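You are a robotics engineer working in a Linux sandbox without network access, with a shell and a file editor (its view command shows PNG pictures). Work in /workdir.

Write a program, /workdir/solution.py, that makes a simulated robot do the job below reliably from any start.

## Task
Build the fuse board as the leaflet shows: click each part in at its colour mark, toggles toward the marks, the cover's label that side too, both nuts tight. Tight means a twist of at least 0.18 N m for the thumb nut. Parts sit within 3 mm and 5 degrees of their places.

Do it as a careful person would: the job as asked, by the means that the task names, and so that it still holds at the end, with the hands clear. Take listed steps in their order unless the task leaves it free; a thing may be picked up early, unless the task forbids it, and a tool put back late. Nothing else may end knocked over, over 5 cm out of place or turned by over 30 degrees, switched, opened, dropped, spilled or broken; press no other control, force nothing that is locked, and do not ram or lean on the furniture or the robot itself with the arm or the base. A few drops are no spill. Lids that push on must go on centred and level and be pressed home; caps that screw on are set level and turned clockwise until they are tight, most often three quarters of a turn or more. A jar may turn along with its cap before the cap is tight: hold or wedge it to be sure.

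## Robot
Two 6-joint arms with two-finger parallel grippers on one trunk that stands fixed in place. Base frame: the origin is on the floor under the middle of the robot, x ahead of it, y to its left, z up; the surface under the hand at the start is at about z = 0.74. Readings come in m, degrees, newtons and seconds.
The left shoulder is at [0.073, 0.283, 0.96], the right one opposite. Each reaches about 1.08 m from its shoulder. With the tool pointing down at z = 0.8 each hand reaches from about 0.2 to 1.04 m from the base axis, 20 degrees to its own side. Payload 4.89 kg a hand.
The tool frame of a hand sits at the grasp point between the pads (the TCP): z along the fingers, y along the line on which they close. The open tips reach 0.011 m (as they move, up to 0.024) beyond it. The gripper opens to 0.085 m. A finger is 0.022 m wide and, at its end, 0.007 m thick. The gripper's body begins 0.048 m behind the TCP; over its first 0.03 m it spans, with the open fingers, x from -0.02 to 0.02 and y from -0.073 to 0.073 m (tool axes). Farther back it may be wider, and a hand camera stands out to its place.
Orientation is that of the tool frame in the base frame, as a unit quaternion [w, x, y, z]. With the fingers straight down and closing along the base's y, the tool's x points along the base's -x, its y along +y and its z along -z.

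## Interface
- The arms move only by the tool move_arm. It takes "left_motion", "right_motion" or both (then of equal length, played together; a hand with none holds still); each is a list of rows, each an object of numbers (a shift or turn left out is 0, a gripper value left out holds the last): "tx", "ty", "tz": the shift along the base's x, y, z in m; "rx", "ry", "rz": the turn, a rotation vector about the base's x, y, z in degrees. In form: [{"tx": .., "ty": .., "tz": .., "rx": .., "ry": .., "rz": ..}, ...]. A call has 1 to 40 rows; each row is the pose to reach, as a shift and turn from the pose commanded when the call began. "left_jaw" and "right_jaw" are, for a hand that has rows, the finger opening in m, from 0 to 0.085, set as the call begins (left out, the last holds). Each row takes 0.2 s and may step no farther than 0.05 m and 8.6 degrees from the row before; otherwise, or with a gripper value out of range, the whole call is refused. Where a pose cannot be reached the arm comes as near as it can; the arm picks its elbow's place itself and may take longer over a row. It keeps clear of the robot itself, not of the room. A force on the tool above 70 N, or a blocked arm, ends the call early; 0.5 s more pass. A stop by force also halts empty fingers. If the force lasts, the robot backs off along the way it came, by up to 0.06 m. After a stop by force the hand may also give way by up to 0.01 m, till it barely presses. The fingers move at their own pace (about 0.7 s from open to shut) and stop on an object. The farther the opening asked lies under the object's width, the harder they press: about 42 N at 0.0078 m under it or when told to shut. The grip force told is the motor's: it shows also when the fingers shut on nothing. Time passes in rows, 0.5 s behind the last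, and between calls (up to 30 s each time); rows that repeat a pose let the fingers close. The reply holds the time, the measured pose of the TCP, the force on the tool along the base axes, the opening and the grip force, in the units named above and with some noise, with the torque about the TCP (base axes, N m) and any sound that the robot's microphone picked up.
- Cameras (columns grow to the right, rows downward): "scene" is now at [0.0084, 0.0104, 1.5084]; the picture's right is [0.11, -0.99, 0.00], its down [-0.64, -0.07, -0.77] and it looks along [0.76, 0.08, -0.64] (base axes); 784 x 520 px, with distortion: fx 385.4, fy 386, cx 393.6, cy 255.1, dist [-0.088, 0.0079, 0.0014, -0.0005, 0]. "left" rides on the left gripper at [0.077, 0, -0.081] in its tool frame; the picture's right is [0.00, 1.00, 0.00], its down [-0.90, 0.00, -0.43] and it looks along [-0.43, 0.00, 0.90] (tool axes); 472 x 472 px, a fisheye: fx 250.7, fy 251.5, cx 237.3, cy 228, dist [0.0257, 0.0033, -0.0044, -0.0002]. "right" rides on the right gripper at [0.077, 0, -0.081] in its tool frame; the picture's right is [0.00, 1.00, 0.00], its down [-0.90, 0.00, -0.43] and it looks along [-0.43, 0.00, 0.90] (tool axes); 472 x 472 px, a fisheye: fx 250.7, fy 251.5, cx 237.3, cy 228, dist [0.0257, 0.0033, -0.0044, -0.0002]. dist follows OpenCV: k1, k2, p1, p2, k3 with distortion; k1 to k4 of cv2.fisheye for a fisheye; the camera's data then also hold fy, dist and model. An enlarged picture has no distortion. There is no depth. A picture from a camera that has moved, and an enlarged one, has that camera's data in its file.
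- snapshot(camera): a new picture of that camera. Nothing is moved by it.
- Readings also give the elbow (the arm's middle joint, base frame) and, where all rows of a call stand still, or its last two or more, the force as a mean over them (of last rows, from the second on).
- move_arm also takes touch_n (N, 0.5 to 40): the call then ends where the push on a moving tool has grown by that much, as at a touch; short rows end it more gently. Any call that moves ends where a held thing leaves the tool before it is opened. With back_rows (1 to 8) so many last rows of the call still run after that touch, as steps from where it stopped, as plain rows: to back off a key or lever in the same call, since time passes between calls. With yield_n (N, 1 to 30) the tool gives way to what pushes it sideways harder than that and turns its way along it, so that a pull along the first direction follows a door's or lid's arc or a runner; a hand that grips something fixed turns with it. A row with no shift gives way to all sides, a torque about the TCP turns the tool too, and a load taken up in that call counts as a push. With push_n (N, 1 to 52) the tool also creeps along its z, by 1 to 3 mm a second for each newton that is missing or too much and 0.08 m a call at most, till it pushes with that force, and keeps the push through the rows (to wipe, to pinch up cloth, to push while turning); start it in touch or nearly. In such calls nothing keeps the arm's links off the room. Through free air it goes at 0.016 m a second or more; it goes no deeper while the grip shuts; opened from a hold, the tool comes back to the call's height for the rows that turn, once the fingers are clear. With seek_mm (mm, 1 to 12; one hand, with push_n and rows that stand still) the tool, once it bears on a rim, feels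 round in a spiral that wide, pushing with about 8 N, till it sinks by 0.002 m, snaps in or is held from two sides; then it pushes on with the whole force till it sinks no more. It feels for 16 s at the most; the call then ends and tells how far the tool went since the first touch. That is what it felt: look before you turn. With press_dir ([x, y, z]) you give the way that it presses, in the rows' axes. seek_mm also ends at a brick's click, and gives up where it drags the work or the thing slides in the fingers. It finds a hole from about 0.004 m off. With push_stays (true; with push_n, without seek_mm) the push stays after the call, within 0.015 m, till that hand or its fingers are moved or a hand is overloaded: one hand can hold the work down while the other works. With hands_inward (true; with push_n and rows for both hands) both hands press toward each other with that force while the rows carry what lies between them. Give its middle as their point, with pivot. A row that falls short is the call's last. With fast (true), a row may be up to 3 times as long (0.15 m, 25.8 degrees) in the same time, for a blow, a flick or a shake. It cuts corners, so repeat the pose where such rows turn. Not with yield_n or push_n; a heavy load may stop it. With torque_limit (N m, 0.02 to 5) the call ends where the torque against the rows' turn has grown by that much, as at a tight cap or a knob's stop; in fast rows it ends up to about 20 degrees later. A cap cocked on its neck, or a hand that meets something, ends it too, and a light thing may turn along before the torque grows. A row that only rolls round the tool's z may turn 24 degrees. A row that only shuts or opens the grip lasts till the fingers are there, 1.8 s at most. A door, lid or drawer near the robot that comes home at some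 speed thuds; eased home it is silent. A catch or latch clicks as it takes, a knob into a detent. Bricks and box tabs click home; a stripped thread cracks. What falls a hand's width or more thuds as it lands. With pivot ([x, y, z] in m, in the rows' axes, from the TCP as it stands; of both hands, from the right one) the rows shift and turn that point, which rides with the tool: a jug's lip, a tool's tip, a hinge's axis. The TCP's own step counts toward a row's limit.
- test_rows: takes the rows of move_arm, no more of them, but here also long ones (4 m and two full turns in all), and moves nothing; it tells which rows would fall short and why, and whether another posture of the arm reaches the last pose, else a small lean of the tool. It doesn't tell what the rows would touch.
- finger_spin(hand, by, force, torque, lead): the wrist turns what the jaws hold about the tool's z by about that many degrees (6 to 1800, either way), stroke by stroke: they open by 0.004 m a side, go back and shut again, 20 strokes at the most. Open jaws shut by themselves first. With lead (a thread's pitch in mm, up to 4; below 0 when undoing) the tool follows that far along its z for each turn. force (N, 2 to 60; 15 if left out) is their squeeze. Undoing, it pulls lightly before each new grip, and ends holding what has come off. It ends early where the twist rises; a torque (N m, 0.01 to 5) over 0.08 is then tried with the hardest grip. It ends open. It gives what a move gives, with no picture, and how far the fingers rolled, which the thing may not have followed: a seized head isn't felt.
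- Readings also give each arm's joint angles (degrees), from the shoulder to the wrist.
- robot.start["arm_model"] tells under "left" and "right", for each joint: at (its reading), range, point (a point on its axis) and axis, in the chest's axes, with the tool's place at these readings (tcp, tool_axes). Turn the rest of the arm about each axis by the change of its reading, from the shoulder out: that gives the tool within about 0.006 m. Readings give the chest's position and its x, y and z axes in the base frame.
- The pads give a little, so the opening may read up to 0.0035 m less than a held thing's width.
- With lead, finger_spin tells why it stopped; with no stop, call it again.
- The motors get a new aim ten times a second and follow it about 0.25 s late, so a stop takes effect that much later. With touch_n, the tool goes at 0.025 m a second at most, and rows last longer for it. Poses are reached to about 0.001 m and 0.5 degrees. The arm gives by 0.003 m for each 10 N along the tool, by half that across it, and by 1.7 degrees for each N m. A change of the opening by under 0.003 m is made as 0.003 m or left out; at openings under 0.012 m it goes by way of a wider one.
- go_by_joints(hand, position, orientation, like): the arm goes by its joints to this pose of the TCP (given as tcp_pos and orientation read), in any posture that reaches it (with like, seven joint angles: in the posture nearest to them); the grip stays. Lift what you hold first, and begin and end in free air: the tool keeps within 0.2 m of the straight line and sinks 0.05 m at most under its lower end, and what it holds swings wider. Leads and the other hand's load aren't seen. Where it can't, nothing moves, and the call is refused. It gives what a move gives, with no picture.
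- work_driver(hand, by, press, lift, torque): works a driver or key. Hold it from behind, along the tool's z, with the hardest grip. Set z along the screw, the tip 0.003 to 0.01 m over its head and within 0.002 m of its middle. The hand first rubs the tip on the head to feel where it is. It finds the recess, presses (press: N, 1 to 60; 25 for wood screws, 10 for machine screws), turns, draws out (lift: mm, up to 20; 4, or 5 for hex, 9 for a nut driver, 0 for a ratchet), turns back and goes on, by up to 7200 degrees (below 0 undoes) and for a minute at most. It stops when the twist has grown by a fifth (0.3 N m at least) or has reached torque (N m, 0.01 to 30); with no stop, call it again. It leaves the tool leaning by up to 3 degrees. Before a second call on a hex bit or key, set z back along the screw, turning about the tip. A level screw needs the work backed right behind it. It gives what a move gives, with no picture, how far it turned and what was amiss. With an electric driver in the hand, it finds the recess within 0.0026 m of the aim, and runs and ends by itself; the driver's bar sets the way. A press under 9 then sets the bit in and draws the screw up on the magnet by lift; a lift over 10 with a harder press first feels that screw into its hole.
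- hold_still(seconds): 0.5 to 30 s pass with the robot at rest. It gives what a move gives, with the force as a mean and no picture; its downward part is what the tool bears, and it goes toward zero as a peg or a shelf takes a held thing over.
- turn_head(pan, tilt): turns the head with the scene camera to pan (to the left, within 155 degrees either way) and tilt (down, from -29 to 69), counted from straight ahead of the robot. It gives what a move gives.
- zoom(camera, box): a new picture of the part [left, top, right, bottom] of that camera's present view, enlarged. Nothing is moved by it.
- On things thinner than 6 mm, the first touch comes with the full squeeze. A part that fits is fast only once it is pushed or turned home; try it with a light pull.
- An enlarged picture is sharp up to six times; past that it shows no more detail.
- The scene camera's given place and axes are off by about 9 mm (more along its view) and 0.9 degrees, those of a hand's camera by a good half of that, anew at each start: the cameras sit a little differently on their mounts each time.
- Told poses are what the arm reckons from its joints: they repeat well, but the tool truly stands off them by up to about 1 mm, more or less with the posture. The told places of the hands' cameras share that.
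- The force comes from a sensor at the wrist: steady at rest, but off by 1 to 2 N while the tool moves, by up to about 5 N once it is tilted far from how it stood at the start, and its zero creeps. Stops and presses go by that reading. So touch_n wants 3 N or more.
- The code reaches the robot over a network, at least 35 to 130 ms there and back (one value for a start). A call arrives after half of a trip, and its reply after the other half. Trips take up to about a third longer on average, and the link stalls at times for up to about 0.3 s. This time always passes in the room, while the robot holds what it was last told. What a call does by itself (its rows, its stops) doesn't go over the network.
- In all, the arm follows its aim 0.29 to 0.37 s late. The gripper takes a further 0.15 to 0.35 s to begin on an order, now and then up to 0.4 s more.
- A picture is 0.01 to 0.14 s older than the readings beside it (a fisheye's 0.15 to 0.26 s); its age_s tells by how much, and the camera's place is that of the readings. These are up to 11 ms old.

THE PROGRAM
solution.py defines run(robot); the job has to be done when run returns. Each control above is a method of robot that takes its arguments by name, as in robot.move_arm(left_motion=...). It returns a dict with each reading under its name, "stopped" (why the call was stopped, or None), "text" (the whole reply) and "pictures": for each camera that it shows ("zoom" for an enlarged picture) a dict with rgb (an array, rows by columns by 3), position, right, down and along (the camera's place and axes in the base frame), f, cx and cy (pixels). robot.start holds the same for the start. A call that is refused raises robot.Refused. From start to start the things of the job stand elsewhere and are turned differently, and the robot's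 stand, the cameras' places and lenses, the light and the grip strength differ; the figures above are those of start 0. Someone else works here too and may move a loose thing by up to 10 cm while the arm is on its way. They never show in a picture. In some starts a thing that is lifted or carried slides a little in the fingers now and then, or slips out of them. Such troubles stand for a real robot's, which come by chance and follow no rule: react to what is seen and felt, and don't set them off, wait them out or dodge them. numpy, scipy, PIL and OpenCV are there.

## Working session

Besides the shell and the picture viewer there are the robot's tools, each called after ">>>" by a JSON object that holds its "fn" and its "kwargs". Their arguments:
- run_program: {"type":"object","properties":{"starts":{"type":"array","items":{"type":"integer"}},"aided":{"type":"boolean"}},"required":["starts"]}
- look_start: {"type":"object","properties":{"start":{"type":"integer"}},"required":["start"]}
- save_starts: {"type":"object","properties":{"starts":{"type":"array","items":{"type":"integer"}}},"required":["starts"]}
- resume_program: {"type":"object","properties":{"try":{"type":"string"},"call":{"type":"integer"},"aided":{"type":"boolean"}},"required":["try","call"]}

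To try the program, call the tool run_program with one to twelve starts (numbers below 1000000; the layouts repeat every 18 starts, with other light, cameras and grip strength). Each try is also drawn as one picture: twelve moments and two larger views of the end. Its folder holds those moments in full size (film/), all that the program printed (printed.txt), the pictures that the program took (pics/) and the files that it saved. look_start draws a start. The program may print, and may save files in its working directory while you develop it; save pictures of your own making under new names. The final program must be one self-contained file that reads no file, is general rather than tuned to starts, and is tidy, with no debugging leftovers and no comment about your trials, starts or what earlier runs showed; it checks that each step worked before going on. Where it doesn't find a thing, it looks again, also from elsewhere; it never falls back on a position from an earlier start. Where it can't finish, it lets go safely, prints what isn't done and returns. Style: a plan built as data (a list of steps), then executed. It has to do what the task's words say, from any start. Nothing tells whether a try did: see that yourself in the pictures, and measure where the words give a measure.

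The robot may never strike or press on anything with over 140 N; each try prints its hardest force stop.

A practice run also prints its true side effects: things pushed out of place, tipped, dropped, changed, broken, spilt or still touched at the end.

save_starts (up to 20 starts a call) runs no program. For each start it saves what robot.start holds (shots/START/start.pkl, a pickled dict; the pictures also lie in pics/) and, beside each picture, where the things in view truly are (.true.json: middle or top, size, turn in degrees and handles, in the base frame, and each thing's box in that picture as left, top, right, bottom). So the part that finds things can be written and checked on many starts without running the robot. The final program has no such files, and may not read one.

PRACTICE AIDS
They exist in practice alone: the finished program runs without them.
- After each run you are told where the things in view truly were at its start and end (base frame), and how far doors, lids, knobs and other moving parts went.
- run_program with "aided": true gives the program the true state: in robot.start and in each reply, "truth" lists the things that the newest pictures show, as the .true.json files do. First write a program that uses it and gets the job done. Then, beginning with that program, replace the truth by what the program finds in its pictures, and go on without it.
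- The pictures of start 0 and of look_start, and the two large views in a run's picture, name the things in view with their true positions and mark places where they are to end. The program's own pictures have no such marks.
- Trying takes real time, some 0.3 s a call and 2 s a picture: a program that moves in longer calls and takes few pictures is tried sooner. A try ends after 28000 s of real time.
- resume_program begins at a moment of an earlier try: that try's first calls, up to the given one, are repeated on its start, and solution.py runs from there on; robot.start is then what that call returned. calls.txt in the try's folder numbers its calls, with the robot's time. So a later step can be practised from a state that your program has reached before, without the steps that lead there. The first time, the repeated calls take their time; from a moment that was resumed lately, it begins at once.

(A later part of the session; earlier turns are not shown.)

```bash
cd /workdir && sed -n 1500,1790p solution.py
```

```text
TABLE_HEIGHT = 0.74
PARKED = {"right": shift(0.45, -0.36, 1.27) @ DOWN, "left": shift(0.45, 0.36, 1.27) @ DOWN}
# Heights from which the hands' cameras look over the table, with places (x, y in its frame) and turns of the tool.
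LOOKOUTS = [(0.42, [(-0.08, y, 0) for y in (-0.42, -0.15, 0.12, 0.38)]),
            (0.3, [(x, y, a) for y in (-0.55, -0.3, -0.1, 0.1, 0.3, 0.55) for x, a in ((-0.22, 90), (0.02, -90))])]


def looking_at(point, distance, axes):
    """The tool's pose, turned as `axes`, from which its camera looks at a point."""
    return shift(*(point - apply(axes @ HAND_CAMERA, distance * Z))) @ axes


class Bench:
    """The table, the board, the loose parts and those in place.

    Each arm reckons a little differently, so `board` holds the board's pose for each camera.
    `mishaps` are the carries that went wrong in the present step, and `doubtful` the points
    where a part then turned out not to lie as it seemed.
    """

    def __init__(self, rig, kinds):
        self.rig, self.wanted = rig, list(kinds)
        self.table, self.board, self.loose, self.assembly = None, {}, [], BOARD
        self.mishaps, self.doubtful = [], []

    def shyness(self, hand, tool):
        """The cost of a pose of the tool for being like those of earlier mishaps."""
        return 1.5 * sum(m.hand == hand and np.less(apart(T @ m.grip, tool), (0.05, 12)).all()
                         for m in self.mishaps for T in (m.source, m.target))

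    def note_fitted(self, kind, seat):
        self.wanted.remove(kind)
        self.assembly = self.assembly.holding(kind.shape, seat)

    def board_boxes(self, camera="scene"):
        return self.assembly.solid.at(self.board[camera])

    def clutter(self, without=None):
        return Boxes.join([self.table.room.grown(0.012)] + [t.boxes.grown(0.004) for t in self.loose if t is not without])

    def obstacles(self, without=None):
        return Boxes.join([self.clutter(without), self.board_boxes().grown(MM)] if self.board else [])

    def blinds(self, without=None, camera="scene"):
        return Boxes.join([self.table.backdrop, self.board_boxes(camera)] + [t.boxes for t in self.loose if t is not without])

    def free_spots(self, radius, obstacles):
        """Points on the table with room round them, well apart; the open ones near the board first."""
        steps = [np.arange(0.03 + radius - half, half - radius - 0.03, 0.015) for half in self.table.half]
        points = apply(self.table.T, [(x, y, 0) for x in steps[0] for y in steps[1]])
        room = obstacles.distances(points + 0.005 * Z).min(0) - radius
        handy = self.board["scene"][:3, 3] * (0, 1, 1) + 0.62 * X
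        cost = (np.linalg.norm((points - handy) * (1.5, 1, 0), axis=1) - 5 * np.minimum(room, 0.06)
                - 5 * np.minimum(self.table.inset(points), 0.12))
        spots = []
        for k in np.argsort(cost):
            if room[k] > 0 and len(spots) < 10 and all(np.linalg.norm(points[k] - spot) > 0.07 for spot in spots):
                spots.append(points[k])
        return spots

    # ------------------------------------------------------------ getting about

    def carried(self, hand, load=None):
        return Boxes.join([gripper_boxes(self.rig.opening(hand))] + ([] if load is None else [load]))

    def can_be_at(self, hand, T):
        arm = self.rig.arms[hand]
        q = arm.joints(T)
        return q is not None and Boxes.join([self.carried(hand).at(T), arm.links(q)]).grown(0.01).clears(self.obstacles())

    def over(self, hand, T, load=None):
        """T, raised till all that rides with the tool is at the height for travel."""
        return raised(T, max(0, self.table.z + CRUISE - self.carried(hand, load).at(T).lowest()))

    def approach(self, hand, tool):
        """The pose from which the hand comes down to take something with the tool at that pose."""
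        return self.over(hand, shift(*0.05 * way_out(tool)) @ tool)

    def rise(self, hand, load=None):
        goal = self.over(hand, self.rig.tool(hand), load)
        if apart(goal, self.rig.tool(hand))[0] > 0.004:
            self.rig.move(hand, [raised(self.rig.tool(hand), 0.004), goal], within=0.004, step=0.025, rest=0)

    def travel(self, hand, goal, load=None, rest=3, **options):
        """Take the hand to a pose: straight there, or else by way of one over the middle of the table."""
        other = HANDS[hand == HANDS[0]]
        if goal is not PARKED[hand]:
            self.park(other)
        obstacles, carried = Boxes.join([self.obstacles(), self.rig.body(other).grown(0.015)]), self.carried(hand, load)
        start = self.rig.tool(hand)
        ways = [[start, goal]] + [[start, pose((x, goal[1, 3] / 2, TABLE_HEIGHT + z), T[:3, :3]), goal]
                                  for z in (0.2, 0.3, 0.45) for x in (0.7, 0.6) for T in (DOWN, goal, start)]
        for way in ways:
            legs = [self.rig.path(hand, A, B, carried, obstacles) for A, B in zip(way, way[1:])]
            if all(legs):
                return self.rig.move(hand, sum(legs, []), rest=rest, **options)
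        raise Setback(f"no free way for the {hand} hand")

    def park(self, hand):
        if apart(self.rig.tool(hand), PARKED[hand])[0] > 0.01:
            if self.table:
                self.rise(hand)
            self.travel(hand, PARKED[hand], within=0.005, rest=0)

    # ------------------------------------------------------------ learning the bench

    def learn(self, pan, tilt):
        """Find the table and the board, calibrate the three cameras on the board, and find the parts."""
        rig, scene = self.rig, self.rig.cameras["scene"]
        for camera in rig.cameras.values():
            camera.mount = np.eye(4)
        for hand in HANDS:
            self.park(hand)
        rig.turn_head(pan, tilt)
        wide = rig.look("scene")
        scene.white = guess_white(wide)
        self.table = Table(wide, TABLE_HEIGHT)
        self.board["scene"] = find_board(self.overview(), self.table)
        for hand in HANDS:
            self.board[hand] = self.calibrate_hand(hand)
        if apart(*(self.board[hand] for hand in HANDS))[0] > 0.005:
            raise Setback("the two hands see the board in different places")
        self.board["scene"], view = between(*(self.board[hand] for hand in HANDS), 0.5), self.overview()
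        seen = find_board(view, self.table)
        scene.white = board_white(view, seen)
        calibrate(BOARD, [(view, seen)], self.board["scene"], ON_BOARD / 10, noise=0.006)
        self.table = Table(wide, self.board["scene"][2, 3])
        self.survey()

    def overview(self):
        for hand in HANDS:
            self.park(hand)
        return self.rig.look("scene", np.r_[self.table.corners() - 0.02 * Z, self.table.corners() + 0.08 * Z], 0.0009)

    def viewpoints(self, hand, point, distance, count):
        """Some poses, as unlike each other as may be, from which the hand's camera can look at a point."""
        arm, poses = self.rig.arms[hand], []
        outward = np.cross(unit((point - arm.base) * (1, 1, 0)), Z)
        for lean, angle in itertools.product((10, 28, 0), range(-150, 151, 30)):
            T = self.over(hand, looking_at(point, distance, turn(outward, lean) @ turn(Z, angle) @ DOWN))
            if (T @ HAND_CAMERA)[2, 2] < -0.7 and self.can_be_at(hand, T):
                poses.append(T)
        chosen = sorted(poses, key=lambda T: (T @ HAND_CAMERA)[2, 2])[:1]
        while len(chosen) < min(count, len(poses)):
            chosen.append(max(poses, key=lambda T: min(apart(T, U)[1] + 2 * np.degrees(np.linalg.norm(T[:3, 2] - U[:3, 2]))
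                                                       for U in chosen)))
        return sorted(chosen, key=lambda T: arm.joints(T)[5])

    def calibrate_hand(self, hand):
        camera, rough, sightings = self.rig.cameras[hand], self.board["scene"], []
        for T in self.viewpoints(hand, rough[:3, 3], 0.25, 6):
            self.travel(hand, T)
            view = self.rig.look(hand, BOARD.hull.grown(0.02).at(rough).corners(), 0.0005)
            camera.white = guess_white(view) if camera.white is None else camera.white
            try:
                seen = find_board(view, self.table)
            except Setback:
                continue
            sightings.append((view, fit(BOARD, seen, [view], (2, 1.5, 1), ANYHOW).T))
        if len(sightings) < 3:
            raise Setback(f"the {hand} camera did not make out the board")
        camera.white = np.median([board_white(view, T) for view, T in sightings], 0)
        level = shift(*sightings[0][1][:3, 3]) @ turn(Z, heading(sightings[0][1][:, 0]))
        found = calibrate(BOARD, sightings, level, ON_TABLE * (2, 2, 20, 0.5, 0.5, 1))
        if found.support < 0.5:
            raise Setback(f"the {hand} camera's views of the board disagree")
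        return found.T

    def missing(self):
        kinds = list(self.wanted)
        for thing in self.loose:
            kinds.remove(thing.kind)
        return kinds

    def survey(self):
        """Find the loose parts anew: from ever more places, at rest on the table or else askew, till all are found."""
        self.loose, searched, doubtful = [], [], self.doubtful
        for height, places in LOOKOUTS:
            for least_score, views in zip((0.7, 0.6), itertools.tee(self.views_from(height, places))):
                for view, within in views:
                    view = view.behind(self.blinds())
                    self.loose += find_parts(view, self.table, self.missing(), within, doubtful, least_score)
                    if not self.missing():
                        return
            doubtful = []
            for view, _ in self.views_from(height, [self.before_board()] + places):
                for kind in [kind for kind in KINDS if kind in self.missing()]:
                    for place in self.compare(view, "scene", 2).patches(kind.colour, 60e-6)[:2]:
                        new = all(other is not kind or np.linalg.norm(place - there) > 0.04 for other, there in searched)
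                        if new and kind in self.missing():
                            searched.append((kind, place))
                            self.find_askew(kind, place)
                if not self.missing():
                    return

    def before_board(self):
        x, y, _ = apply(inv(self.table.T), self.board["scene"][:3, 3])
        return x - 0.08, y, 0

    def views_from(self, height, places):
        """Views from a height over some places of the table, then from the head; each with the range it is good for."""
        for x, y, angle in places:
            point = apply(self.table.T, (x, y, 0))
            for lean, hand in itertools.product((0, 15, 30), HANDS[::-1] if y > 0 else HANDS):
                axes = turn(Y, -lean) @ turn(Z, angle) @ DOWN
                T = shift(*(point + (height - 0.08) * -axes[:3, 2] - 0.077 * axes[:3, 0])) @ axes
                if self.can_be_at(hand, T):
                    self.travel(hand, T)
                    reach = Boxes.from_mm([(-650, 650, -650, 650, 0, 0)]).corners() * height
                    yield self.rig.look(hand, point + reach, 0.0007), 0.7 * height
                    break
        yield self.overview(), np.inf

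    def scenery(self, camera):
        """All that is known, as boxes and their colours."""
        things = [(self.assembly, self.board[camera])] + [(t.kind.shape, t.T) for t in self.loose]
        return (Boxes.join([self.table.top, self.table.leaflet] + [shape.painted.at(T) for shape, T in things]),
                np.concatenate([[TABLE, WHITE]] + [shape.colours for shape, _ in things]))

    def compare(self, view, camera, stride):
        return Comparison(view.behind(self.table.backdrop.grown(0.01)), *self.scenery(camera), stride)

    def find_askew(self, kind, place):
        """Look at a place from several sides for a part that lies there anyhow."""
        hand, reach = HANDS[bool(place[1] > 0)], min(2 * kind.shape.radius + 0.03, 0.2)
        for _ in range(2):
            comparisons = []
            for T in self.viewpoints(hand, place, 0.24 + kind.shape.radius / 3, 4):
                self.travel(hand, T)
                view = self.rig.look(hand, place + reach * np.r_[np.eye(3)[:2], -np.eye(3)[:2]], 0.0005)
                comparisons.append(self.compare(view, hand, 2))
            relief = Relief(self.scenery(hand)[0], place, reach + 0.06)
            score, thing = find_anyhow(kind, comparisons, relief, place, self.blinds(camera=hand))
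            if not 0.4 < score < 0.8 or np.linalg.norm(thing.middle - place) < 0.025:
                break
            place = thing.middle
        if score > 0.58:
            if kind is NUT:
                thing.T = thing.T @ turn(Z, heading(thing.T[2]))
            thing.askew = abs(thing.T[2, :3]).max() < 0.9995 or thing.boxes.lowest() > self.table.z + 0.002
            self.loose.append(thing)

    def examine(self, hand, thing):
        """Measure where a loose part lies, with the camera of the hand that is over it."""
        shape = thing.kind.shape
        view = self.rig.look(hand, shape.hull.grown(0.02).at(thing.T).corners(), 0.0004).behind(self.blinds(thing, hand))
        if thing.askew:
            if colour_match(shape, thing.T, view).shown < 0.4:
                return
            score, seen = judge(thing.kind, thing.T, [view], (2.5, 1.5, 1), ANYHOW / 20, 0.3)
        else:
            guesses = spot_finely(shape, thing.T, view, self.board[hand][2, 3], 0.015).T, thing.T
            spans = (12, 7) * (thing.kind is COVER) + (3, 1.8, 1.2, 0.8)
            score, seen = max((judge(thing.kind, T, [view], spans, least=0.3) for T in guesses), key=lambda s: s.score)
        if score < 0.5:
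            raise Setback(f"the {thing.kind.name} is not where it was")
        thing.T = seen.T

    def examine_board(self, hand, assembly, load=None):
        """Measure where the board lies, with all that is fitted to it; returns how far it was off."""
        T = self.board[hand]
        blinds = Boxes.join([t.boxes for t in self.loose] + [self.carried(hand, load).at(self.rig.tool(hand))])
        view = self.rig.look(hand, assembly.hull.at(T).corners(), 0.0005).behind(blinds.grown(MM))
        found = find_moved(assembly, T, view)
        if found.support < 0.3:
            raise Setback("the board is not where it was")
        self.move_board(T, found.T)
        return apart(T, found.T)[0]

    def find_board_again(self):
        """See from high up whether the board has been moved, and where to."""
        for view, _ in self.views_from(0.38, [self.before_board()]):
            T = self.board[view.camera.name]
            found = find_moved(self.assembly, T, view.behind(self.table.backdrop))
            if found.support > 0.4:
                if np.greater(apart(T, found.T), (0.003, 1)).any():
                    self.move_board(T, shift(*found.T[:2, 3], T[2, 3]) @ turn(Z, heading(found.T[:, 0])))
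                return

    def move_board(self, old, new):
        self.board = {camera: new @ inv(old) @ T for camera, T in self.board.items()}


# ---------------------------------------------------------------- the job

TOUCH = 5                   # N: a hand that feels this much on its way down has met something
HARDEST_PUSH = 52           # N
NUT_SNUG = 0.28             # N m: a nut that takes this twist is home
NUT_TIGHT = 0.45            # N m: the last turn, well over the 0.18 that counts as tight
NUT_PITCH = 1.0             # mm
```

```bash
cd /workdir && sed -n 1790,2123p solution.py
```

```text
NUT_PITCH = 1.0             # mm
NUT_ON_STUD = 0.0095        # a nut that is no higher than this over its seat has the stud in it
IN_SEAT = np.array([0.002, 0.002, 0.002, 0.02, 0.02, 0.02])
SQUEEZES = (0, 0.0012, 0.0025, 0.004)
ATTEMPTS = 10

# A part in the hand: its pose in the tool's frame, and the opening of the jaws on it.
Load = namedtuple("Load", "hand kind T opening")


def in_place(kind, T, place):
    return any(np.less(apart(T @ alike, place), (0.003, 16 if kind is NUT else 5)).all() for alike in kind.alike)


class Job:
    def __init__(self, robot, plan):
        self.rig = Rig(robot)
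        self.bench = Bench(self.rig, [step.kind for step in plan])
        self.load = self.carry = None

    def prepare(self):
        for pan, tilt in ((0, 45), (8, 40), (-8, 50), (0, 36)):
            try:
                return self.bench.learn(pan, tilt)
            except Setback as setback:
                print(f"looking round: {setback}")
        raise GiveUp("the bench could not be made out")

    def perform(self, step):
        """Fit one part. After a setback, look at the bench afresh and begin again."""
        self.bench.mishaps, self.bench.doubtful, self.rig.signs = [], [], ""
        for attempt in range(ATTEMPTS):
            self.carry = None
            try:
                if attempt:
                    self.recover(step)
                    if self.fitted_after_all(step):
                        return
                for _ in range(6):
                    self.take(step)
                    if self.carry.final:
                        return step.fasten(self, step, inv(self.bench.board["scene"]) @ self.carry.target)
                    self.set_down(self.carry.target)
            except Setback as setback:
                print(f"{step.kind.name}: {setback}")
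                if self.carry:
                    self.bench.mishaps.append(self.carry)
                    self.bench.doubtful += [] if self.load else [apply(self.carry.source, step.kind.shape.middle)]
        raise GiveUp(f"the {step.kind.name} could not be fitted")

    def recover(self, step):
        self.empty_hands(step)
        self.bench.find_board_again()
        self.bench.survey()

    def empty_hands(self, step):
        if self.load and self.lost_load():
            self.release()
        if self.load:
            self.put_away(step)
        for hand in HANDS:
            self.bench.rise(hand)

    def fitted_after_all(self, step):
        """Whether a part that was taken for loose lies in its seat, after the sign that it is fast."""
        bench = self.bench
        for thing in bench.loose:
            if thing.kind is step.kind and step.sign in self.rig.signs:
                if in_place(step.kind, thing.T, bench.board["scene"] @ step.seat):
                    bench.loose.remove(thing)
                    bench.note_fitted(step.kind, step.seat)
                    return True
        return False

    def finish(self, step):
        """Leave the hands empty and clear of everything."""
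        for _ in range(3):
            try:
                if self.bench.table:
                    self.empty_hands(step)
                for hand in HANDS:
                    self.bench.park(hand)
                return
            except Setback as setback:
                print(f"clearing the hands: {setback}")

    # ------------------------------------------------------------ taking and carrying

    def choose(self, step):
        """A loose part for the step, and the next carry for it. What lies askew comes first, then what is upright."""
        things = [thing for thing in self.bench.loose if thing.kind is step.kind]
        things.sort(key=lambda thing: (not thing.askew, -round(thing.T[2, 2])))
        for thing, squeeze in itertools.product(things, SQUEEZES):
            carry = Planner(self.bench, step, thing, squeeze=squeeze).next_carry(thing)
            if carry:
                return thing, carry
        raise Setback("none in sight that can be gripped")

    def take(self, step):
        """Pick up a part for the step, as the next carry says."""
        rig, bench = self.rig, self.bench
        for _ in range(4):
            thing, carry = self.choose(step)
            self.carry, hand, expected = carry, carry.hand, thing.T
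            bench.travel(hand, bench.approach(hand, carry.source @ carry.grip), **{hand + "_jaw": float(carry.opening)})
            bench.examine(hand, thing)
            distance, angle = min((apart(expected, thing.T @ alike) for alike in step.kind.alike), key=lambda d: d[1])
            if distance < 0.004 and (angle < 4 or step.kind is NUT):
                break
        else:
            raise Setback("it looks different each time")
        source = min((thing.T @ alike for alike in step.kind.alike), key=lambda T: apart(T, carry.source)[1])
        tool = source @ carry.grip
        rig.move(hand, [bench.approach(hand, tool), shift(*0.03 * way_out(tool)) @ tool], within=0.001, touch_n=TOUCH)
        if rig.follow(hand, [tool], touch_n=TOUCH):
            rig.follow(hand, [shift(*MM * way_out(tool)) @ rig.tool(hand)])
        if apart(rig.tool(hand), tool)[0] > 0.005:
            raise Setback("the fingers do not get down to it")
        rig.set_jaws(hand, carry.width - 0.012)
        if not -0.0045 < rig.opening(hand) - carry.width < 0.002:
            rig.set_jaws(hand, carry.opening)
            raise Setback("the fingers did not close on it")
        bench.loose.remove(thing)
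        offset = (inv(rig.tool(hand)) @ tool)[:3, 3] * (1, 0, 1)
        self.load = Load(hand, step.kind, shift(*offset) @ inv(carry.grip), rig.opening(hand))
        if thing.askew and rig.follow(hand, [raised(rig.tool(hand), 0.03)], step=0.004, touch_n=TOUCH + 1):
            self.release()
            raise Setback("it does not come free")
        bench.rise(hand, self.load_boxes())

    def load_boxes(self):
        return self.load.kind.shape.solid.at(self.load.T)

    def lost_load(self):
        return self.rig.opening(self.load.hand) < self.load.opening - 0.005

    def look_at_load(self):
        """Measure how the part lies in the fingers; it may have slid."""
        rig, (hand, kind, held, _) = self.rig, self.load
        view = rig.look(hand, kind.shape.hull.grown(0.015).at(rig.tool(hand) @ held).corners(), 0.0004)
        view, tool = view.behind(self.bench.blinds(camera=hand)), view.told @ inv(rig.perch[hand])
        found = None if self.lost_load() else find_in_fingers(kind.shape, tool, held, view)
        if found is None:
            raise Setback("it is not in the fingers as it was")
        self.load = self.load._replace(T=found)

    def tool_for(self, target):
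        return target @ inv(self.load.T)

    def hover(self, target):
        """Carry the part over a pose."""
        bench, hand = self.bench, self.load.hand
        bench.travel(hand, bench.over(hand, self.tool_for(target), self.load_boxes()), self.load_boxes())
        self.look_at_load()

    def check_room(self, target):
        """Make sure that the hand, as it now holds the part, can come down to the target and open there."""
        bench, hand, tool = self.bench, self.load.hand, self.tool_for(target)
        fingers = Boxes.join(gripper_boxes(min(self.load.opening + room, WIDEST)).at(tool) for room in (0, JAW_ROOM))
        free = fingers.grown(-MM).clears(bench.blinds(camera=hand), CRUISE * Z)
        if not free or fingers.lowest() < bench.board[hand][2, 3] or self.rig.arms[hand].joints(tool) is None:
            raise Setback("it has slid too far in the fingers")

    def lower(self, target):
        """Take the part straight down to a pose, from over it."""
        hand, tool = self.load.hand, self.tool_for(target)
        self.rig.move(hand, [self.bench.over(hand, tool, self.load_boxes()), tool], touch_n=TOUCH, rest=2)

    def release(self):
        hand = self.load.hand
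        self.rig.set_jaws(hand, self.load.opening + JAW_ROOM)
        self.load = None
        self.bench.rise(hand)

    def set_down(self, target):
        rig, bench, hand = self.rig, self.bench, self.load.hand
        target = raised(target, bench.board[hand][2, 3] - bench.table.z)
        self.hover(target)
        self.check_room(target)
        self.lower(raised(target, 0.004))
        rig.follow(hand, [raised(self.tool_for(target), -0.002)], step=0.001, touch_n=3)
        bench.loose.append(Thing(self.load.kind, target))
        self.release()

    def put_away(self, step):
        """Set the part down on a free spot of the table: squarely, or else just as it hangs in the fingers."""
        rig, bench, (hand, kind, held, opening) = self.rig, self.bench, self.load
        bench.rise(hand, self.load_boxes())
        planner = Planner(bench, step, grips=[Grip(inv(held), opening, np.zeros((1, 3)), kind.shape.middle[None], 0)])
        cost, turned, stop = min(((*(v[0] for v in stop.costs(hand, 0)), stop) for stop in planner.stops),
                                 key=lambda option: option[0], default=(np.inf, 0, None))
        try:
            if np.isfinite(cost):
                return self.set_down(stop.T @ kind.alike[turned])
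        except Setback:
            if self.lost_load():
                return self.release()
            bench.rise(hand, self.load_boxes())
        tool = rig.tool(hand)
        for spot in bench.free_spots(kind.shape.radius + 0.03, bench.obstacles()):
            there = shift(*(spot - apply(tool @ held, kind.shape.middle))[:2]) @ tool
            if bench.can_be_at(hand, there):
                bench.travel(hand, there, self.load_boxes())
                break
        rig.follow(hand, [raised(rig.tool(hand), bench.table.z - rig.tool(hand)[2, 3])], step=0.004, touch_n=TOUCH)
        self.release()

    # ------------------------------------------------------------ fitting; `seat` is a pose in the board's frame

    def bring(self, step, seat, gap):
        """Bring the part to a gap over its seat, coming down a little aside of its neighbour."""
        bench, hand = self.bench, self.load.hand
        beside = shift(step.aside, 0, gap) @ seat
        for _ in range(3):
            self.hover(bench.board[hand] @ beside)
            if bench.examine_board(hand, bench.assembly, self.load_boxes()) < 0.004:
                break
        self.check_room(bench.board[hand] @ seat)
        self.lower(bench.board[hand] @ beside)
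        self.look_at_load()
        self.check_room(bench.board[hand] @ seat)
        self.rig.move(hand, [self.tool_for(bench.board[hand] @ raised(seat, gap))], within=0.0008, rest=2)

    def height_over(self, seat):
        hand = self.load.hand
        return (inv(self.bench.board[hand] @ seat) @ self.rig.tool(hand) @ self.load.T)[2, 3]

    def click_in(self, step, seat):
        rig, hand = self.rig, self.load.hand
        for _ in range(2):
            self.bring(step, seat, 0.008)
            rig.signs = ""
            for _ in range(16):
                stopped = rig.follow(hand, [raised(rig.tool(hand), -0.004)], step=0.0011)
                if stopped or step.sign in rig.signs or rig.force(hand)[2] > HARDEST_PUSH or self.height_over(seat) < -0.006:
                    break
            rig.press(hand, 2)
            if step.sign in rig.signs:
                self.release()
                return self.inspect(hand, step, seat)
            self.bench.rise(hand, self.load_boxes())
        raise Setback("it does not click")

    def lay_on(self, step, seat):
        rig, hand = self.rig, self.load.hand
        self.bring(step, seat, 0.028)
        rig.follow(hand, [raised(rig.tool(hand), -0.031)], step=0.002, touch_n=TOUCH)
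        rig.press(hand, 10)
        if self.height_over(seat) > 0.002:
            rig.press(hand, 8, seek_mm=3)
            rig.press(hand, 10)
        rig.press(hand, 2)
        if self.height_over(seat) > 0.003:
            raise Setback("it does not go down")
        self.release()
        self.inspect(hand, step, seat)

    def screw_on(self, step, seat):
        rig, hand = self.rig, self.load.hand
        self.bring(step, seat, 0.017)
        rig.follow(hand, [raised(rig.tool(hand), -0.014)], step=0.001, touch_n=TOUCH - 1)
        if self.height_over(seat) > NUT_ON_STUD:
            rig.press(hand, 6, seek_mm=3)
        if self.height_over(seat) > NUT_ON_STUD:
            raise Setback("it does not go onto its stud")
        to_go = 360 * self.height_over(seat) / MM / NUT_PITCH
        self.square_up(seat)
        for _ in range(6):
            rig.signs = ""
            to_go -= rig.call("finger_spin", hand=hand, by=1800, torque=NUT_SNUG, lead=NUT_PITCH)["fingers rolled"]
            self.load = None
            if step.sign in rig.signs and to_go < 900:
                rig.call("finger_spin", hand=hand, by=90, torque=NUT_TIGHT, lead=NUT_PITCH)
                break
        self.bench.rise(hand)
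        if step.sign not in rig.signs:
            raise Setback("it does not get tight")
        self.inspect(hand, step, seat)

    def square_up(self, seat):
        """Bring the tool onto the axis of the nut that it holds on a stud."""
        rig, hand = self.rig, self.load.hand
        nut = pose((rig.tool(hand) @ self.load.T)[:3, 3], (self.bench.board[hand] @ seat)[:3, :3])
        tool = nut @ pose(self.carry.grip[:3, 3] * Z, self.carry.grip[:3, :3])
        if np.greater(apart(tool, rig.tool(hand)), (0.0015, 2)).any():
            rig.set_jaws(hand, self.load.opening + JAW_ROOM)
            self.load = None
            rig.move(hand, [tool], within=0.0008, step=0.002, rest=2)

    def inspect(self, hand, step, seat):
        """Check that the part sits in its place, as far as it can be seen; the board may have been pushed along."""
        bench, shape = self.bench, step.kind.shape
        for _ in range(2):
            T = bench.board[hand] @ seat
            view = self.rig.look(hand, shape.hull.grown(0.008).at(T).corners(), 0.0004).behind(bench.board_boxes(hand))
            found = fit(shape, T, [view], (3, 1.8, 1.2, 0.8), IN_SEAT)
            if found.count < 30 or (found.support > 0.4 and in_place(step.kind, found.T, T)):
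                return bench.note_fitted(step.kind, seat)
            bench.examine_board(hand, bench.assembly.holding(shape, seat))
        raise Setback("it does not sit in its place")


# ---------------------------------------------------------------- the plan, in the leaflet's order

# A part of some kind is fastened at a seat in the board's frame, until the robot reports the `sign`. There the
# tool leans by `steepest` degrees at the most, and the part comes down so far `aside` along the rail.
Step = namedtuple("Step", "kind fasten sign seat steepest aside")


def at(x, y, z):
    return shift(x * MM, y * MM, z * MM)


BARS = {BLUE: NEUTRAL_BAR, GREEN: EARTH_BAR}
BREAKERS = {RED: MAIN_SWITCH, BLUE: TRIP_SWITCH, YELLOW: YELLOW_BREAKER, BLACK: BLACK_BREAKER, GREEN: GREEN_BREAKER}
PLAN = (
    [Step(BARS[colour], Job.click_in, "snap", at(x, POCKET_Y, FLOOR), 25, 0) for x, colour in POCKET_MARKS]
    + [Step(BREAKERS[colour], Job.click_in, "snap", at(x, 0, RAIL_TOP - NOTCH), 25, 0.002) for x, _, colour in RAIL_MARKS]
    + [Step(END_STOP, Job.click_in, "snap", at(x, 0, RAIL_TOP - NOTCH), 25, 0.0015 * np.sign(x)) for x in STOP_MARKS]
    + [Step(COVER, Job.lay_on, "", at(0, 0, COVER_SEAT), 20, 0)]
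    + [Step(NUT, Job.screw_on, "torque asked for", at(x, 0, COVER_SEAT + COVER_TOP), 0, 0) for x in (-STUD_X, STUD_X)]
)


def run(robot):
    job, steps = Job(robot, PLAN), list(PLAN)
    try:
        job.prepare()
        while steps:
            job.perform(steps[0])
            print(f"fitted: {steps.pop(0).kind.name}")
    except Exception as trouble:
        print(f"stopped: {trouble!r}\nnot done: {', '.join(step.kind.name for step in steps)}")
    job.finish((steps or PLAN)[0])
```

```bash
cd /workdir && cat sum.sh sec.sh pk.py dev.py && ls runs | tail -30 && ./sum.sh 022 110 30
```

```text
#!/bin/bash
# sum.sh RUN [width] [lines] [pattern to drop]
for d in runs/$1*; do echo "== $d: $(grep -c '^STEP' $d/printed.txt) steps"; awk '/^STEP/{s=$2;next} !/^  #|^   fit|^ *$|^CKPT|^PLAN|^SURVEY|^  File|^    |^HUNT.*none$/{print s": "$0}' $d/printed.txt | grep -v "${4:-zzzz}" | sed -E "s/^([0-9]+): (neutral bar|earth bar|[a-z]+ breaker|[a-z]+ switch|end stop|cover|thumb nut): /\1: /; s/the (left|right) hand did not arrive \(stopped in row [0-9]+ \((left|right) hand\)://; s/the force on the tool changed.*/TOUCH/; s/the held thing left.*/SLIP/; s/INJECTED drop at/DROP/; s/ at \[[^]]*\] views[0-9] guesses/ g/; s/ [0-9.]+s FOUND [a-z ]+/ /; s/ missing \[\]//; s/ askew \[\]//; s/survey #([0-9]+)-([0-9]+)/sv \1-\2/; s/'//g; s/ +/ /g" | cut -c1-${2:-150} | awk '{k=$1; $1=""; if(k!=p){printf "%s%s",(NR>1?"\n":""),k; p=k} else printf " |"; printf "%s",$0} END{print ""}' | head -${3:-24}; done
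#!/bin/bash
# sec.sh run step [n] : the log of a step, compact
awk -v a="STEP $2 " 'index($0,a)==1{p=1;print;next} /^STEP/{p=0} p' runs/$1/printed.txt | sed -E "s/ r[0-9]+ move_arm//; s/\{\} //; s/ +/ /g; s/\[ /[/g; s/ \]/]/g; s/, 'press_dir': \[0, 0, -1\]//; s/\{'stops so far.*//; s/stopped in row ([0-9]+) \((left|right) hand\): the force on the tool changed.*/TOUCH@\1/; s/ M\[[^]]*\]//; s/'//g" | cut -c1-170 | ${3:-cat}
import sys,cv2,numpy as np,mosaic
ims=[]
for a in sys.argv[1:]:
    run,ns=a.split(':'); P=mosaic.pics_of(run)
    for n in map(int,ns.split(',')):
        im=cv2.imread(P[n]); s=min(400/im.shape[1],400/im.shape[0]); im=cv2.resize(im,None,fx=s,fy=s)
        c=np.zeros((400,400,3),np.uint8); c[:im.shape[0],:im.shape[1]]=im; cv2.putText(c,f'{run[-3:]} #{n}',(5,20),0,.6,(0,255,255),2); ims.append(c)
while len(ims)%4: ims.append(np.zeros_like(ims[0]))
cv2.imwrite('v/a.png',np.vstack([np.hstack(ims[i:i+4]) for i in range(0,len(ims),4)]))
"""development helpers: logging wrapper, checkpoints"""
import sys; sys.path.insert(0,'/workdir')
import resource, core, pickle, time, numpy as np, cv2, os
from core import *
core.Carry.__new__.__defaults__=(None,)
np.set_printoptions(suppress=True,linewidth=200,precision=4)
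class Logged:
    def __init__(s,robot): s.r=robot; s.start=robot.start; s.Refused=robot.Refused; s.n=0; s.truth={}; s.t0=time.time(); s.verbose=True; s.note(robot.start)
    def note(s,r):
        s.last_truth=r.get('truth') or getattr(s,'last_truth',[])
        for t in r.get('truth') or []: s.truth[t['name'],tuple(t['centre'])]=t
    def __getattr__(s,name):
        f=getattr(s.r,name)
        def g(**a):
            s.n+=1
            r=f(**a); s.note(r)
            if name in('zoom','snapshot') and r.get('heard'): print('  heard',r['heard'])
            if name not in('zoom','snapshot') and s.verbose:
                h='left' if 'left_motion' in a or a.get('hand')=='left' else 'right'
                rows=a.get(h+'_motion',[]); o={k:(round(float(v),4) if isinstance(v,float) else v) for k,v in a.items() if 'motion' not in k}
                extra={k:v for k,v in r.items() if not k.startswith(('left_','right_','chest','head','pictures','text','stopped','truth','left joints','right joints')) and k!='t'}
                print(f"  #{s.n} t{r['t']:.1f} r{time.time()-s.t0:.0f} {name} {h} n{len(rows)} {o} p{np.array(r[h+'_tcp_pos'])} F{np.array(r[h+'_ft_force'])} M{np.array(r[h+'_moment'])} o{r[h+'_opening']} {r['stopped'] or ''} {extra or ''}")
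            return r
        return g
def dpose(A,B):
    D=inv(A)@B; return np.round(np.r_[D[:3,3]*1e3,np.degrees(rotvec(D))],2)
def overlay(view,shape,T,span=.001,im=None):
    if im is None: im=view.rgb[...,::-1].astype(np.uint8).copy()
    m=match_edges(shape,T,view,span)
    for p in view.project(apply(T,shape.edges.point[m.sought])): cv2.circle(im,tuple(np.round(p).astype(int)),1,(255,0,255),-1)
    for p in m.pixel: cv2.circle(im,tuple(np.round(p).astype(int)),1,(0,255,255),-1)
    return im
def save(obj,rig,name):
    r=rig.robot; rig.robot=None; pickle.dump(obj,open(name,'wb')); rig.robot=r
def _kind(name): return next(k for k in KINDS if k.name==name)
Kind.__reduce__=lambda s:(_kind,(s.name,))
def versus(things,truth):
    o=[]
    for th in things:
        c=[t for t in truth if th.kind.name in t['name']]
        if c:
            t=min(c,key=lambda t:np.linalg.norm(th.middle-t['centre'])); o.append(f"{th.kind.name[:7]} {np.round((th.middle-t['centre'])*1e3).astype(int)}{np.round(th.T[2,:3]).astype(int)}")
    return '; '.join(o)

def shrink(v):
    v=copy.copy(v); v.rgb=v.rgb.astype(np.float16); return v
def grow(v):
    v.rgb=v.rgb.astype(np.float32); return v
def hush(): print(('.'*0+' '*150+'\n')*20)

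def describe(c):
    t0,t1=c.source@c.grip,c.target@c.grip
    L=lambda t:np.degrees(np.arccos(np.clip(-t[2,2],-1,1)))
    return f"{c.hand} cost{c.cost:.1f} w{c.width*1e3:.0f} lean {L(t0):.0f}->{L(t1):.0f} tcp{np.round(c.grip[:3,3]*1e3,1)} from {c.source[:2,3].round(3)} to {c.target[:2,3].round(3)} up{c.target[2,:3].round().astype(int)}{' F' if c.final else ''}"
LOG=dict(robot=None,pics=True)
def spy():
    """log every fit with overlay"""
    of=core.fit
    def f(shape,guess,views,spans,loose,axes=None):
        r=of(shape,guess,views,spans,loose,axes)
        who=sys._getframe(1).f_code.co_name
        if who=='judge': who=sys._getframe(2).f_code.co_name
        if sys._getframe(2).f_code.co_name in('find_moved','<genexpr>') and who=='refine': who='find_moved'
        if who not in('find_askew','find_anyhow','find_moved','<lambda>','<listcomp>','sightings_at','find_board','calibrate','calibrate_hand','<genexpr>','<module>'):
            n=LOG['robot'].n
            print(f"   fit {who} #{n} d{dpose(guess,r.T)} sup{r.support:.2f} n{r.count} col{np.round(colour_match(shape,r.T,views[0])[:2],2)} f{views[0].f:.0f}")
            name=f'f{n:04}_{who}'
            while os.path.exists(name+'.jpg'): name+='_'
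            cv2.imwrite(name+'.jpg',overlay(views[0],shape,r.T))
        return r
    core.fit=f
    oc=Job.choose
    def ch(s,step):
        t=time.process_time(); th,c=oc(s,step); print(f'PLAN {step.kind.name} {time.process_time()-t:.1f}s',describe(c)); return th,c
    Job.choose=ch
def begin(robot,ckpt=None):
    robot=Logged(robot); LOG['robot']=robot; spy()
    if ckpt:
        job,extra=pickle.load(open(ckpt,'rb')); job.rig.robot=robot; job.rig.state.update(robot.start); robot.n=extra['n']
        upgrade(job.bench); job.bench.mishaps=[]; job.rig.signs=''; job.carry=None
        for t in job.bench.loose: t.askew=getattr(t,'askew',False)
        return robot,job,extra
    return robot,Job(robot,PLAN),{}
def ckpt(job,name=None,**extra):
    n=job.rig.robot.n; job.rig.state.pop('pictures',None); save((job,dict(extra,n=n)),job.rig,f'ck{n:04}.pkl'); print('CKPT',n,name or '','rss',resource.getrusage(0).ru_maxrss//1024)

def pack(views):
    o=[]
    for v in views:
        v=copy.copy(v); v.rgb=cv2.imencode('.png',v.rgb.round().astype(np.uint8))[1]; o.append(v)
    return o
def unpack(views):
    for v in views: v.rgb=cv2.imdecode(v.rgb,1).astype(np.float32)
    return views
def crop_overlay(view,shape,T,size=300):
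    im=overlay(view,shape,T); p=view.project(shape.hull.grown(.02).at(T).corners()); c=(p.min(0)+p.max(0))/2; r=np.ptp(p,axis=0).max()/2
    return cv2.warpAffine(im,np.array([[1,0,r-c[0]],[0,1,r-c[1]]])*size/2/r,(size,size),flags=cv2.INTER_AREA)
def spy_hunts():
    op,oa,ob=core.find_anyhow,Bench.find_askew,Bench.find_board_again
    last={}
    def pe(kind,comps,relief,place,blinds):
        t=time.process_time(); r=op(kind,comps,relief,place,blinds); last.update(views=[c.view for c in comps],best=r,place=place,t=time.process_time()-t); return r
    def fa(s,kind,place):
        n0=len(s.loose); before=list(s.loose); oa(s,kind,place); robot=LOG['robot']; n=robot.n
        b=copy.copy(s); b.rig=None; b.loose=before
        pickle.dump((b,kind,last['place'],pack(last['views']),robot.last_truth),open(f'h{n:04}.pkl','wb'))
        ok=len(s.loose)>n0
        print(f"HUNT #{n} {kind.name} at {place.round(3)} views{len(last['views'])} guesses{last['best'].score:.2f} {last['t']:.1f}s", 'FOUND '+versus(s.loose[-1:],robot.last_truth)+str(s.loose[-1].T[2,:3].round(2)) if ok else 'none')
        T=last['best'].thing.T if last['best'].thing else pose(place)
        if last['views']: cv2.imwrite(f'h{n:04}.jpg',np.hstack([crop_overlay(v,kind.shape,T) for v in last['views']]))
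    ot=Bench.travel
    def tr(s,hand,goal,load=None,*a,**k):
        try: return ot(s,hand,goal,load,*a,**k)
        except Setback as e:
            if 'no free' in str(e): s.rig.state.pop('pictures',None); save((s,hand,goal,load),s.rig,f'w{LOG["robot"].n:04}.pkl')
            raise
    Bench.travel=tr
    om=core.find_moved
    def fm(shape,T,view):
        r=om(shape,T,view); n=LOG['robot'].n; who=sys._getframe(1).f_code.co_name
        print(f"   fit {who} #{n} d{dpose(T,r.T)} sup{r.support:.2f} n{r.count} col{np.round(colour_match(shape,r.T,view)[:2],2)} f{view.f:.0f}")
        cv2.imwrite(f'f{n:04}_{who}.jpg',overlay(view,shape,r.T)); return r
    core.find_moved=fm
    oc=Job.choose
    def ch(s,step):
        try: return oc(s,step)
        except Setback:
            s.rig.state.pop('pictures',None); save((s,PLAN.index(step) if 0 else step.kind),s.rig,f'g{LOG["robot"].n:04}.pkl'); raise
    Job.choose=ch
    def fb(s):
        robot=LOG['robot']; T=s.board['scene']; ob(s)
        if s.board['scene'] is not T: print('BOARD MOVED',dpose(T,s.board['scene']))
    os_=Bench.survey
    def sv(s):
        robot=LOG['robot']; v=robot.verbose; robot.verbose=False; n=robot.n
        try: os_(s)
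        finally: robot.verbose=v
        print(f' survey #{n}-{robot.n} missing',[k.name for k in s.missing()],'askew',[t.kind.name for t in s.loose if t.askew])
    core.find_anyhow=pe; Bench.find_askew=fa; Bench.find_board_again=fb; Bench.survey=sv
def inject(job,chance,seed):
    rng=np.random.default_rng(seed); ob=Job.bring; done=set()
    def bring(s,step,seat,gap):
        key=id(step)
        if key not in done:
            done.add(key)
            if rng.random()<chance:
                hand=s.load.hand; B=s.bench.board[hand]; a=rng.uniform(0,2*np.pi); r=rng.uniform(0,.12); d=r*np.array([np.cos(a),np.sin(a),0])
                goal=s.bench.over(hand,s.tool_for(B@seat),s.load_boxes())
                s.bench.travel(hand,shift(*d)@goal,s.load_boxes())
                s.rig.follow(hand,[shift(*d*.7)@goal],step=.01,rest=3,**{hand+'_jaw':min(s.load.opening+.012,WIDEST)})
                s.load=None; s.carry=None
                raise Setback(f'INJECTED drop at {apply(inv(B),apply(B@seat,[0,0,0])+d)[:2].round(3)}')
        return ob(s,step,seat,gap)
    Job.bring=bring
def full(robot,ck=None,drops=0,skip=False):
    import traceback
    robot,job,extra=begin(robot,ck); spy_hunts()
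    if drops: inject(job,drops,int(abs(robot.start['left_tcp_pos'][0]*1e5+robot.start['pictures']['scene']['f']*1e3)))
    try:
        if not ck:
            robot.verbose=False; job.prepare(); robot.verbose=True
            print('SURVEY',[k.name for k in job.bench.missing()],versus(job.bench.loose,list(robot.truth.values()))); ckpt(job,'learnt',i=0)
        for i,step in list(enumerate(PLAN))[extra.get('i',0):]:
            print('STEP',i,step.kind.name)
            try: job.perform(step)
            except GiveUp as e:
                if not skip: raise
                print('GIVEUP',e); job.empty_hands(step); job.bench.wanted.remove(step.kind)
                L=[t for t in job.bench.loose if t.kind is step.kind]
                if len(L)>job.bench.wanted.count(step.kind): job.bench.wanted.append(step.kind)
            ckpt(job,f'done {i}',i=i+1)
        job.finish(step)
        print('ALLDONE')
    except Exception: print('EXC',traceback.format_exc())
    hush()
def last_ckpt(run,n):
    import glob
    f=[p for p in sorted(glob.glob(f'/workdir/runs/{run}/ck*.pkl')) if int(p[-8:-4])<=n][-1]
    job=pickle.load(open(f,'rb'))[0]; upgrade(job.bench); return job
def upgrade(b):
    t=b.table
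    if not hasattr(t,'backdrop'):
        sheet=pose(t.leaflet.centre[0],t.leaflet.axes[0])@shift(-.05,0,-.15); w=t.LEAFLET_WIDTH/2
        t.leaflet,t.backdrop=(Boxes.from_mm([(6,100,-w,w,low,300)]).at(sheet) for low in (0,45))
        t.room=Boxes.join([t.room[:3],t.leaflet])
    x,y=t.half/MM; t.top=Boxes.from_mm([(5-x,x-5,5-y,y-5,-40,0)]).at(t.T); b.doubtful=[]
    if b.rig:
        for k,c in b.rig.cameras.items(): c.name=k
    left=list(b.wanted); A=BOARD; done=[]
    for step in PLAN[::-1]:
        if step.kind in left: left.remove(step.kind)
        else: done.append(step)
    b.assembly=BOARD
    for step in done[::-1]: b.assembly=b.assembly.holding(step.kind.shape,step.seat)
    return b
def views_of(run,a,b,job):
    """stitched views of calls a..b: (last call, camera, view)"""
    import json,mosaic
    P=mosaic.pics_of(run); groups=[]
    for n in range(a,b+1):
        if n in P and 'zoom' in P[n]:
            d=json.load(open(P[n][:-3]+'json')); d['rgb']=cv2.imread(P[n])[...,::-1]
            if groups and groups[-1][-1][0]==n-1 and np.allclose(groups[-1][-1][1]['position'],d['position'],atol=1e-3): groups[-1].append((n,d))
            else: groups.append([(n,d)])
    import re
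    hands={int(m[1]):m[2] for m in re.finditer(r'  #(\d+) t\S+ r\d+ move_arm (\w+)',open(f'/workdir/runs/{run}/printed.txt').read())}
    out=[]
    for g in groups:
        d=g[0][1]; cam='scene' if d['position'][2]>1.4 else hands.get(g[0][0]-1) or HANDS[bool(apply(inv(job.bench.table.T),d['position'])[1]>0)]
        blinds=Boxes.join([]) if cam=='scene' else gripper_boxes(.085).at(told_camera_pose(d)@inv(job.rig.perch[cam]))
        out.append((g[-1][0],cam,View(stitch([d for _,d in g]),job.rig.cameras[cam],blinds)))
    return out
PALETTE=np.array([(120,90,60),(255,255,255),(0,0,0),(0,0,255),(0,140,255),(0,255,255),(0,200,0),(255,0,0),(150,150,150),(255,0,255),(0,180,200)],np.uint8)
def draw_boxes(im,view,boxes,colour=(0,255,0)):
    for c in view.project(boxes.corners()).reshape(-1,8,2):
        for i in range(8):
            for bit in (1,2,4):
                if not i&bit: cv2.line(im,tuple(np.int32(np.clip(c[i],-9e3,9e3)).tolist()),tuple(np.int32(np.clip(c[i|bit],-9e3,9e3)).tolist()),colour,1)
    return im
013_start9
014_start9
015_start20
015_start22
015_start24
015_start29
015_start33
015_start34
016_start40
016_start47
016_start48
016_start51
016_start55
016_start57
017_start0
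018_start101
018_start102
018_start104
018_start106
018_start116
018_start122
019_start116
020_start116
021_start116
022_start59
022_start62
022_start63
022_start66
022_start68
022_start71
== runs/022_start59: 16 steps
: sv 79-115
0: no free way for the right hand | sv 146-182
2: the earth bar is not where it was | HUNT #302 earth bar g0.89 [-1 0 0][ 0 -1 0][ 0. -1. 0.02] | sv 251-302
5: DROP [-0.008 0.017] | HUNT #513 yellow breaker g0.79 [0 0 0][0 0 1][ 0. -0.05 1. ] | sv 452-513 askew [yellow breaker]
15: ALLDONE
== runs/022_start62: 16 steps
: sv 79-115
0: it does not click | sv 183-219
9: DROP [ 0.072 -0.056] | HUNT #644 green breaker g0.79 [-1 0 0][0 0 1][0. 0.16 0.99] | sv 584-644 askew [green breaker]
15: ALLDONE
== runs/022_start63: 16 steps
: sv 79-115
0: DROP [-0.074 0.063] | HUNT #194 neutral bar g0.74 [0 0 0][0 0 1][-0.02 -0. 1. ] | sv 143-194 askew [neutral bar]
1: DROP [ 0.014 -0.024] | HUNT #308 neutral bar g0.79 [1 0 0][ 0 -1 0][-0.01 -1. -0.03] | sv 257-308 askew [neutral bar]
7: SLIP | sv 564-600
8: DROP [0.076 0.107] | sv 666-702 | SLIP | sv 740-776
10: SLIP | sv 865-901
11: DROP [-0.052 -0.106] | sv 992-1028
12: TOUCH | sv 1092-1128
13: DROP [-0.051 -0.02 ] | HUNT #1261 cover g0.82 [1 0 0][0 0 1][0.08 0.21 0.97] | HUNT #1327 thumb nut g0.61 [ 12 -147 7][1 0 0][ 0.96 -0. 0.28] | sv 1177-1327 askew [cover, thumb nut] | SLIP | sv 1364-1400
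15: DROP [0.167 0.099] | sv 1494-1508 | ALLDONE
== runs/022_start66: 16 steps
: sv 79-115
2: DROP [0.01 0.036] | HUNT #277 earth bar g0.66 [-1 0 1][0 0 1][-0. -0. 1.] | sv 226-277 askew [earth bar]
3: SLIP | HUNT #392 main switch g0.83 [ 1 1 -1][0 0 1][0. 0.04 1. ] | sv 339-392 askew [main switch] | it does not come free | HUNT #461 main switch g0.83 [ 1 1 -1][0 0 1][0. 0.04 1. ] | sv 408-461 askew [main switch] | it does not come free | HUNT #530 main switch g0.81 [ 1 1 -1][0 0 1][-0. 0.03 1. ] | sv 478-530 askew [main switch] | it does not come free | HUNT #598 main switch g0.84 [1 1 0][0 0 1][-0. 0.03 1. ] | sv 546-598 askew [main switch]
5: SLIP | HUNT #705 yellow breaker g0.84 [0 0 0][0 0 1][-0. 0. 1.] | sv 654-705
8: DROP [0.017 0.042] | HUNT #910 yellow breaker g0.86 [0 0 0][ 0 1 -1][ 0. 0.5 -0.87] | sv 834-910 askew [yellow breaker] | none in sight that can be gripped | HUNT #994 yellow breaker g0.86 [0 0 0][ 0 1 -1][ 0.01 0.5 -0.87] | sv 917-994 askew [yellow breaker] | none in sight that can be gripped | HUNT #1077 yellow breaker g0.85 [0 0 0][ 0 1 -1][ 0. 0.5 -0.86] | sv 1001-1077 askew [yellow breaker] | none in sight that can be gripped | HUNT #1160 yellow breaker g0.85 [0 0 0][ 0 1 -1][ 0.01 0.5 -0.87] | sv 1084-1160 askew [yellow breaker] | none in sight that can be gripped | GIVEUP the yellow breaker could not be fitted
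9: the fingers did not close on it | HUNT #1250 yellow breaker g0.86 [0 0 0][ 0 1 -1][ 0. 0.5 -0.87] | sv 1174-1250 askew [yellow breaker]
11: DROP [-0.071 -0.007] | HUNT #1447 end stop g0.91 [ 1 1 -1][0 0 1][-0. 0.09 1. ] | HUNT #1463 yellow breaker g0.83 [0 0 0][ 0 1 -1][ 0. 0.5 -0.87] | sv 1367-1463 askew [end stop, yellow breaker] | it is not in the fingers as it was | HUNT #1597 yellow breaker g0.84 [0 0 0][ 0 1 -1][ 0. 0.5 -0.87] | sv 1520-1597 askew [yellow breaker]
12: SLIP | HUNT #1726 yellow breaker g0.86 [0 0 0][ 0 1 -1][ 0. 0.5 -0.87] | sv 1649-1726 askew [yellow breaker]
13: no free way for the left hand | HUNT #1840 yellow breaker g0.85 [0 0 0][ 0 1 -1][ 0. 0.5 -0.87] | sv 1780-1840 askew [yellow breaker]
15: ALLDONE
== runs/022_start68: 16 steps
: HUNT #164 cover g0.76 [-1 -1 0][0 0 1][ 0. -0. 1.] | sv 79-164
1: DROP [-0.007 -0.01 ] | HUNT #315 cover g0.77 [-1 -1 0][0 0 1][ 0. -0. 1.] | HUNT #324 neutral bar g0.74 [-1 -1 0][0 0 1][-0. -0. 1.] | sv 230-324 askew [neutral bar]
5: DROP [-0.025 0.055] | HUNT #590 cover g0.76 [-1 -1 0][0 0 1][ 0. -0. 1.] | sv 505-590
9: DROP [-0.021 0.035] | HUNT #882 cover g0.79 [-1 -1 0][0 0 1][-0. -0. 1.] | sv 797-882
10: DROP [ 0.05 -0.069] | HUNT #1048 cover g0.78 [-1 -1 0][0 0 1][-0. -0. 1.] | sv 963-1196 missing [green breaker] | none in sight that can be gripped | HUNT #1288 cover g0.77 [-1 -1 0][0 0 1][-0. -0. 1.] | sv 1203-1436 missing [green breaker] | none in sight that can be gripped | HUNT #1528 cover g0.76 [-1 -1 0][0 0 1][-0. -0. 1.] | sv 1443-1676 missing [green breaker] | none in sight that can be gripped | HUNT #1768 cover g0.74 [-1 -1 -1][0 0 1][ 0. -0. 1.] | sv 1683-1916 missing [green breaker] | none in sight that can be gripped | GIVEUP the green breaker could not be fitted
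13: DROP [-0.007 -0.005] | HUNT #2077 cover g0.82 [-1 -1 -1][0 0 1][-0. 0.2 0.98] | sv 2013-2077 askew [cover]
14: DROP [-0.177 -0.049] | sv 2147-2183 | the fingers do not get down to it | HUNT #2337 thumb nut g0.80 [-1 0 -1][0 0 1][0.03 0. 1. ] | sv 2197-2337 askew [thumb nut]
15: ALLDONE
== runs/022_start71: 16 steps
: sv 79-115
2: DROP [0.045 0.121] | sv 220-256
11: DROP [-0.084 -0.003] | HUNT #682 end stop g0.94 [ 1 -2 -2][0 0 1][-0.02 0.19 0.98] | sv 621-682 askew [end stop]
14: DROP [-0.124 0.002] | HUNT #857 thumb nut g0.80 [ 1 -1 -2][0 0 1][ 0.01 -0. 1. ] | sv 805-857 askew [thumb nut] | it does not come free | HUNT #925 thumb nut g0.82 [ 1 -2 -2][0 0 1][0.01 0. 1. ] | sv 873-925 askew [thumb nut] | the thumb nut is not where it was | HUNT #987 thumb nut g0.80 [ 1 -2 -2][0 0 1][0.01 0. 1. ] | sv 935-987 askew [thumb nut] | the thumb nut is not where it was | HUNT #1050 thumb nut g0.81 [ 1 -2 -2][0 0 1][ 0.02 -0. 1. ] | sv 997-1050 askew [thumb nut]
15: ALLDONE
```

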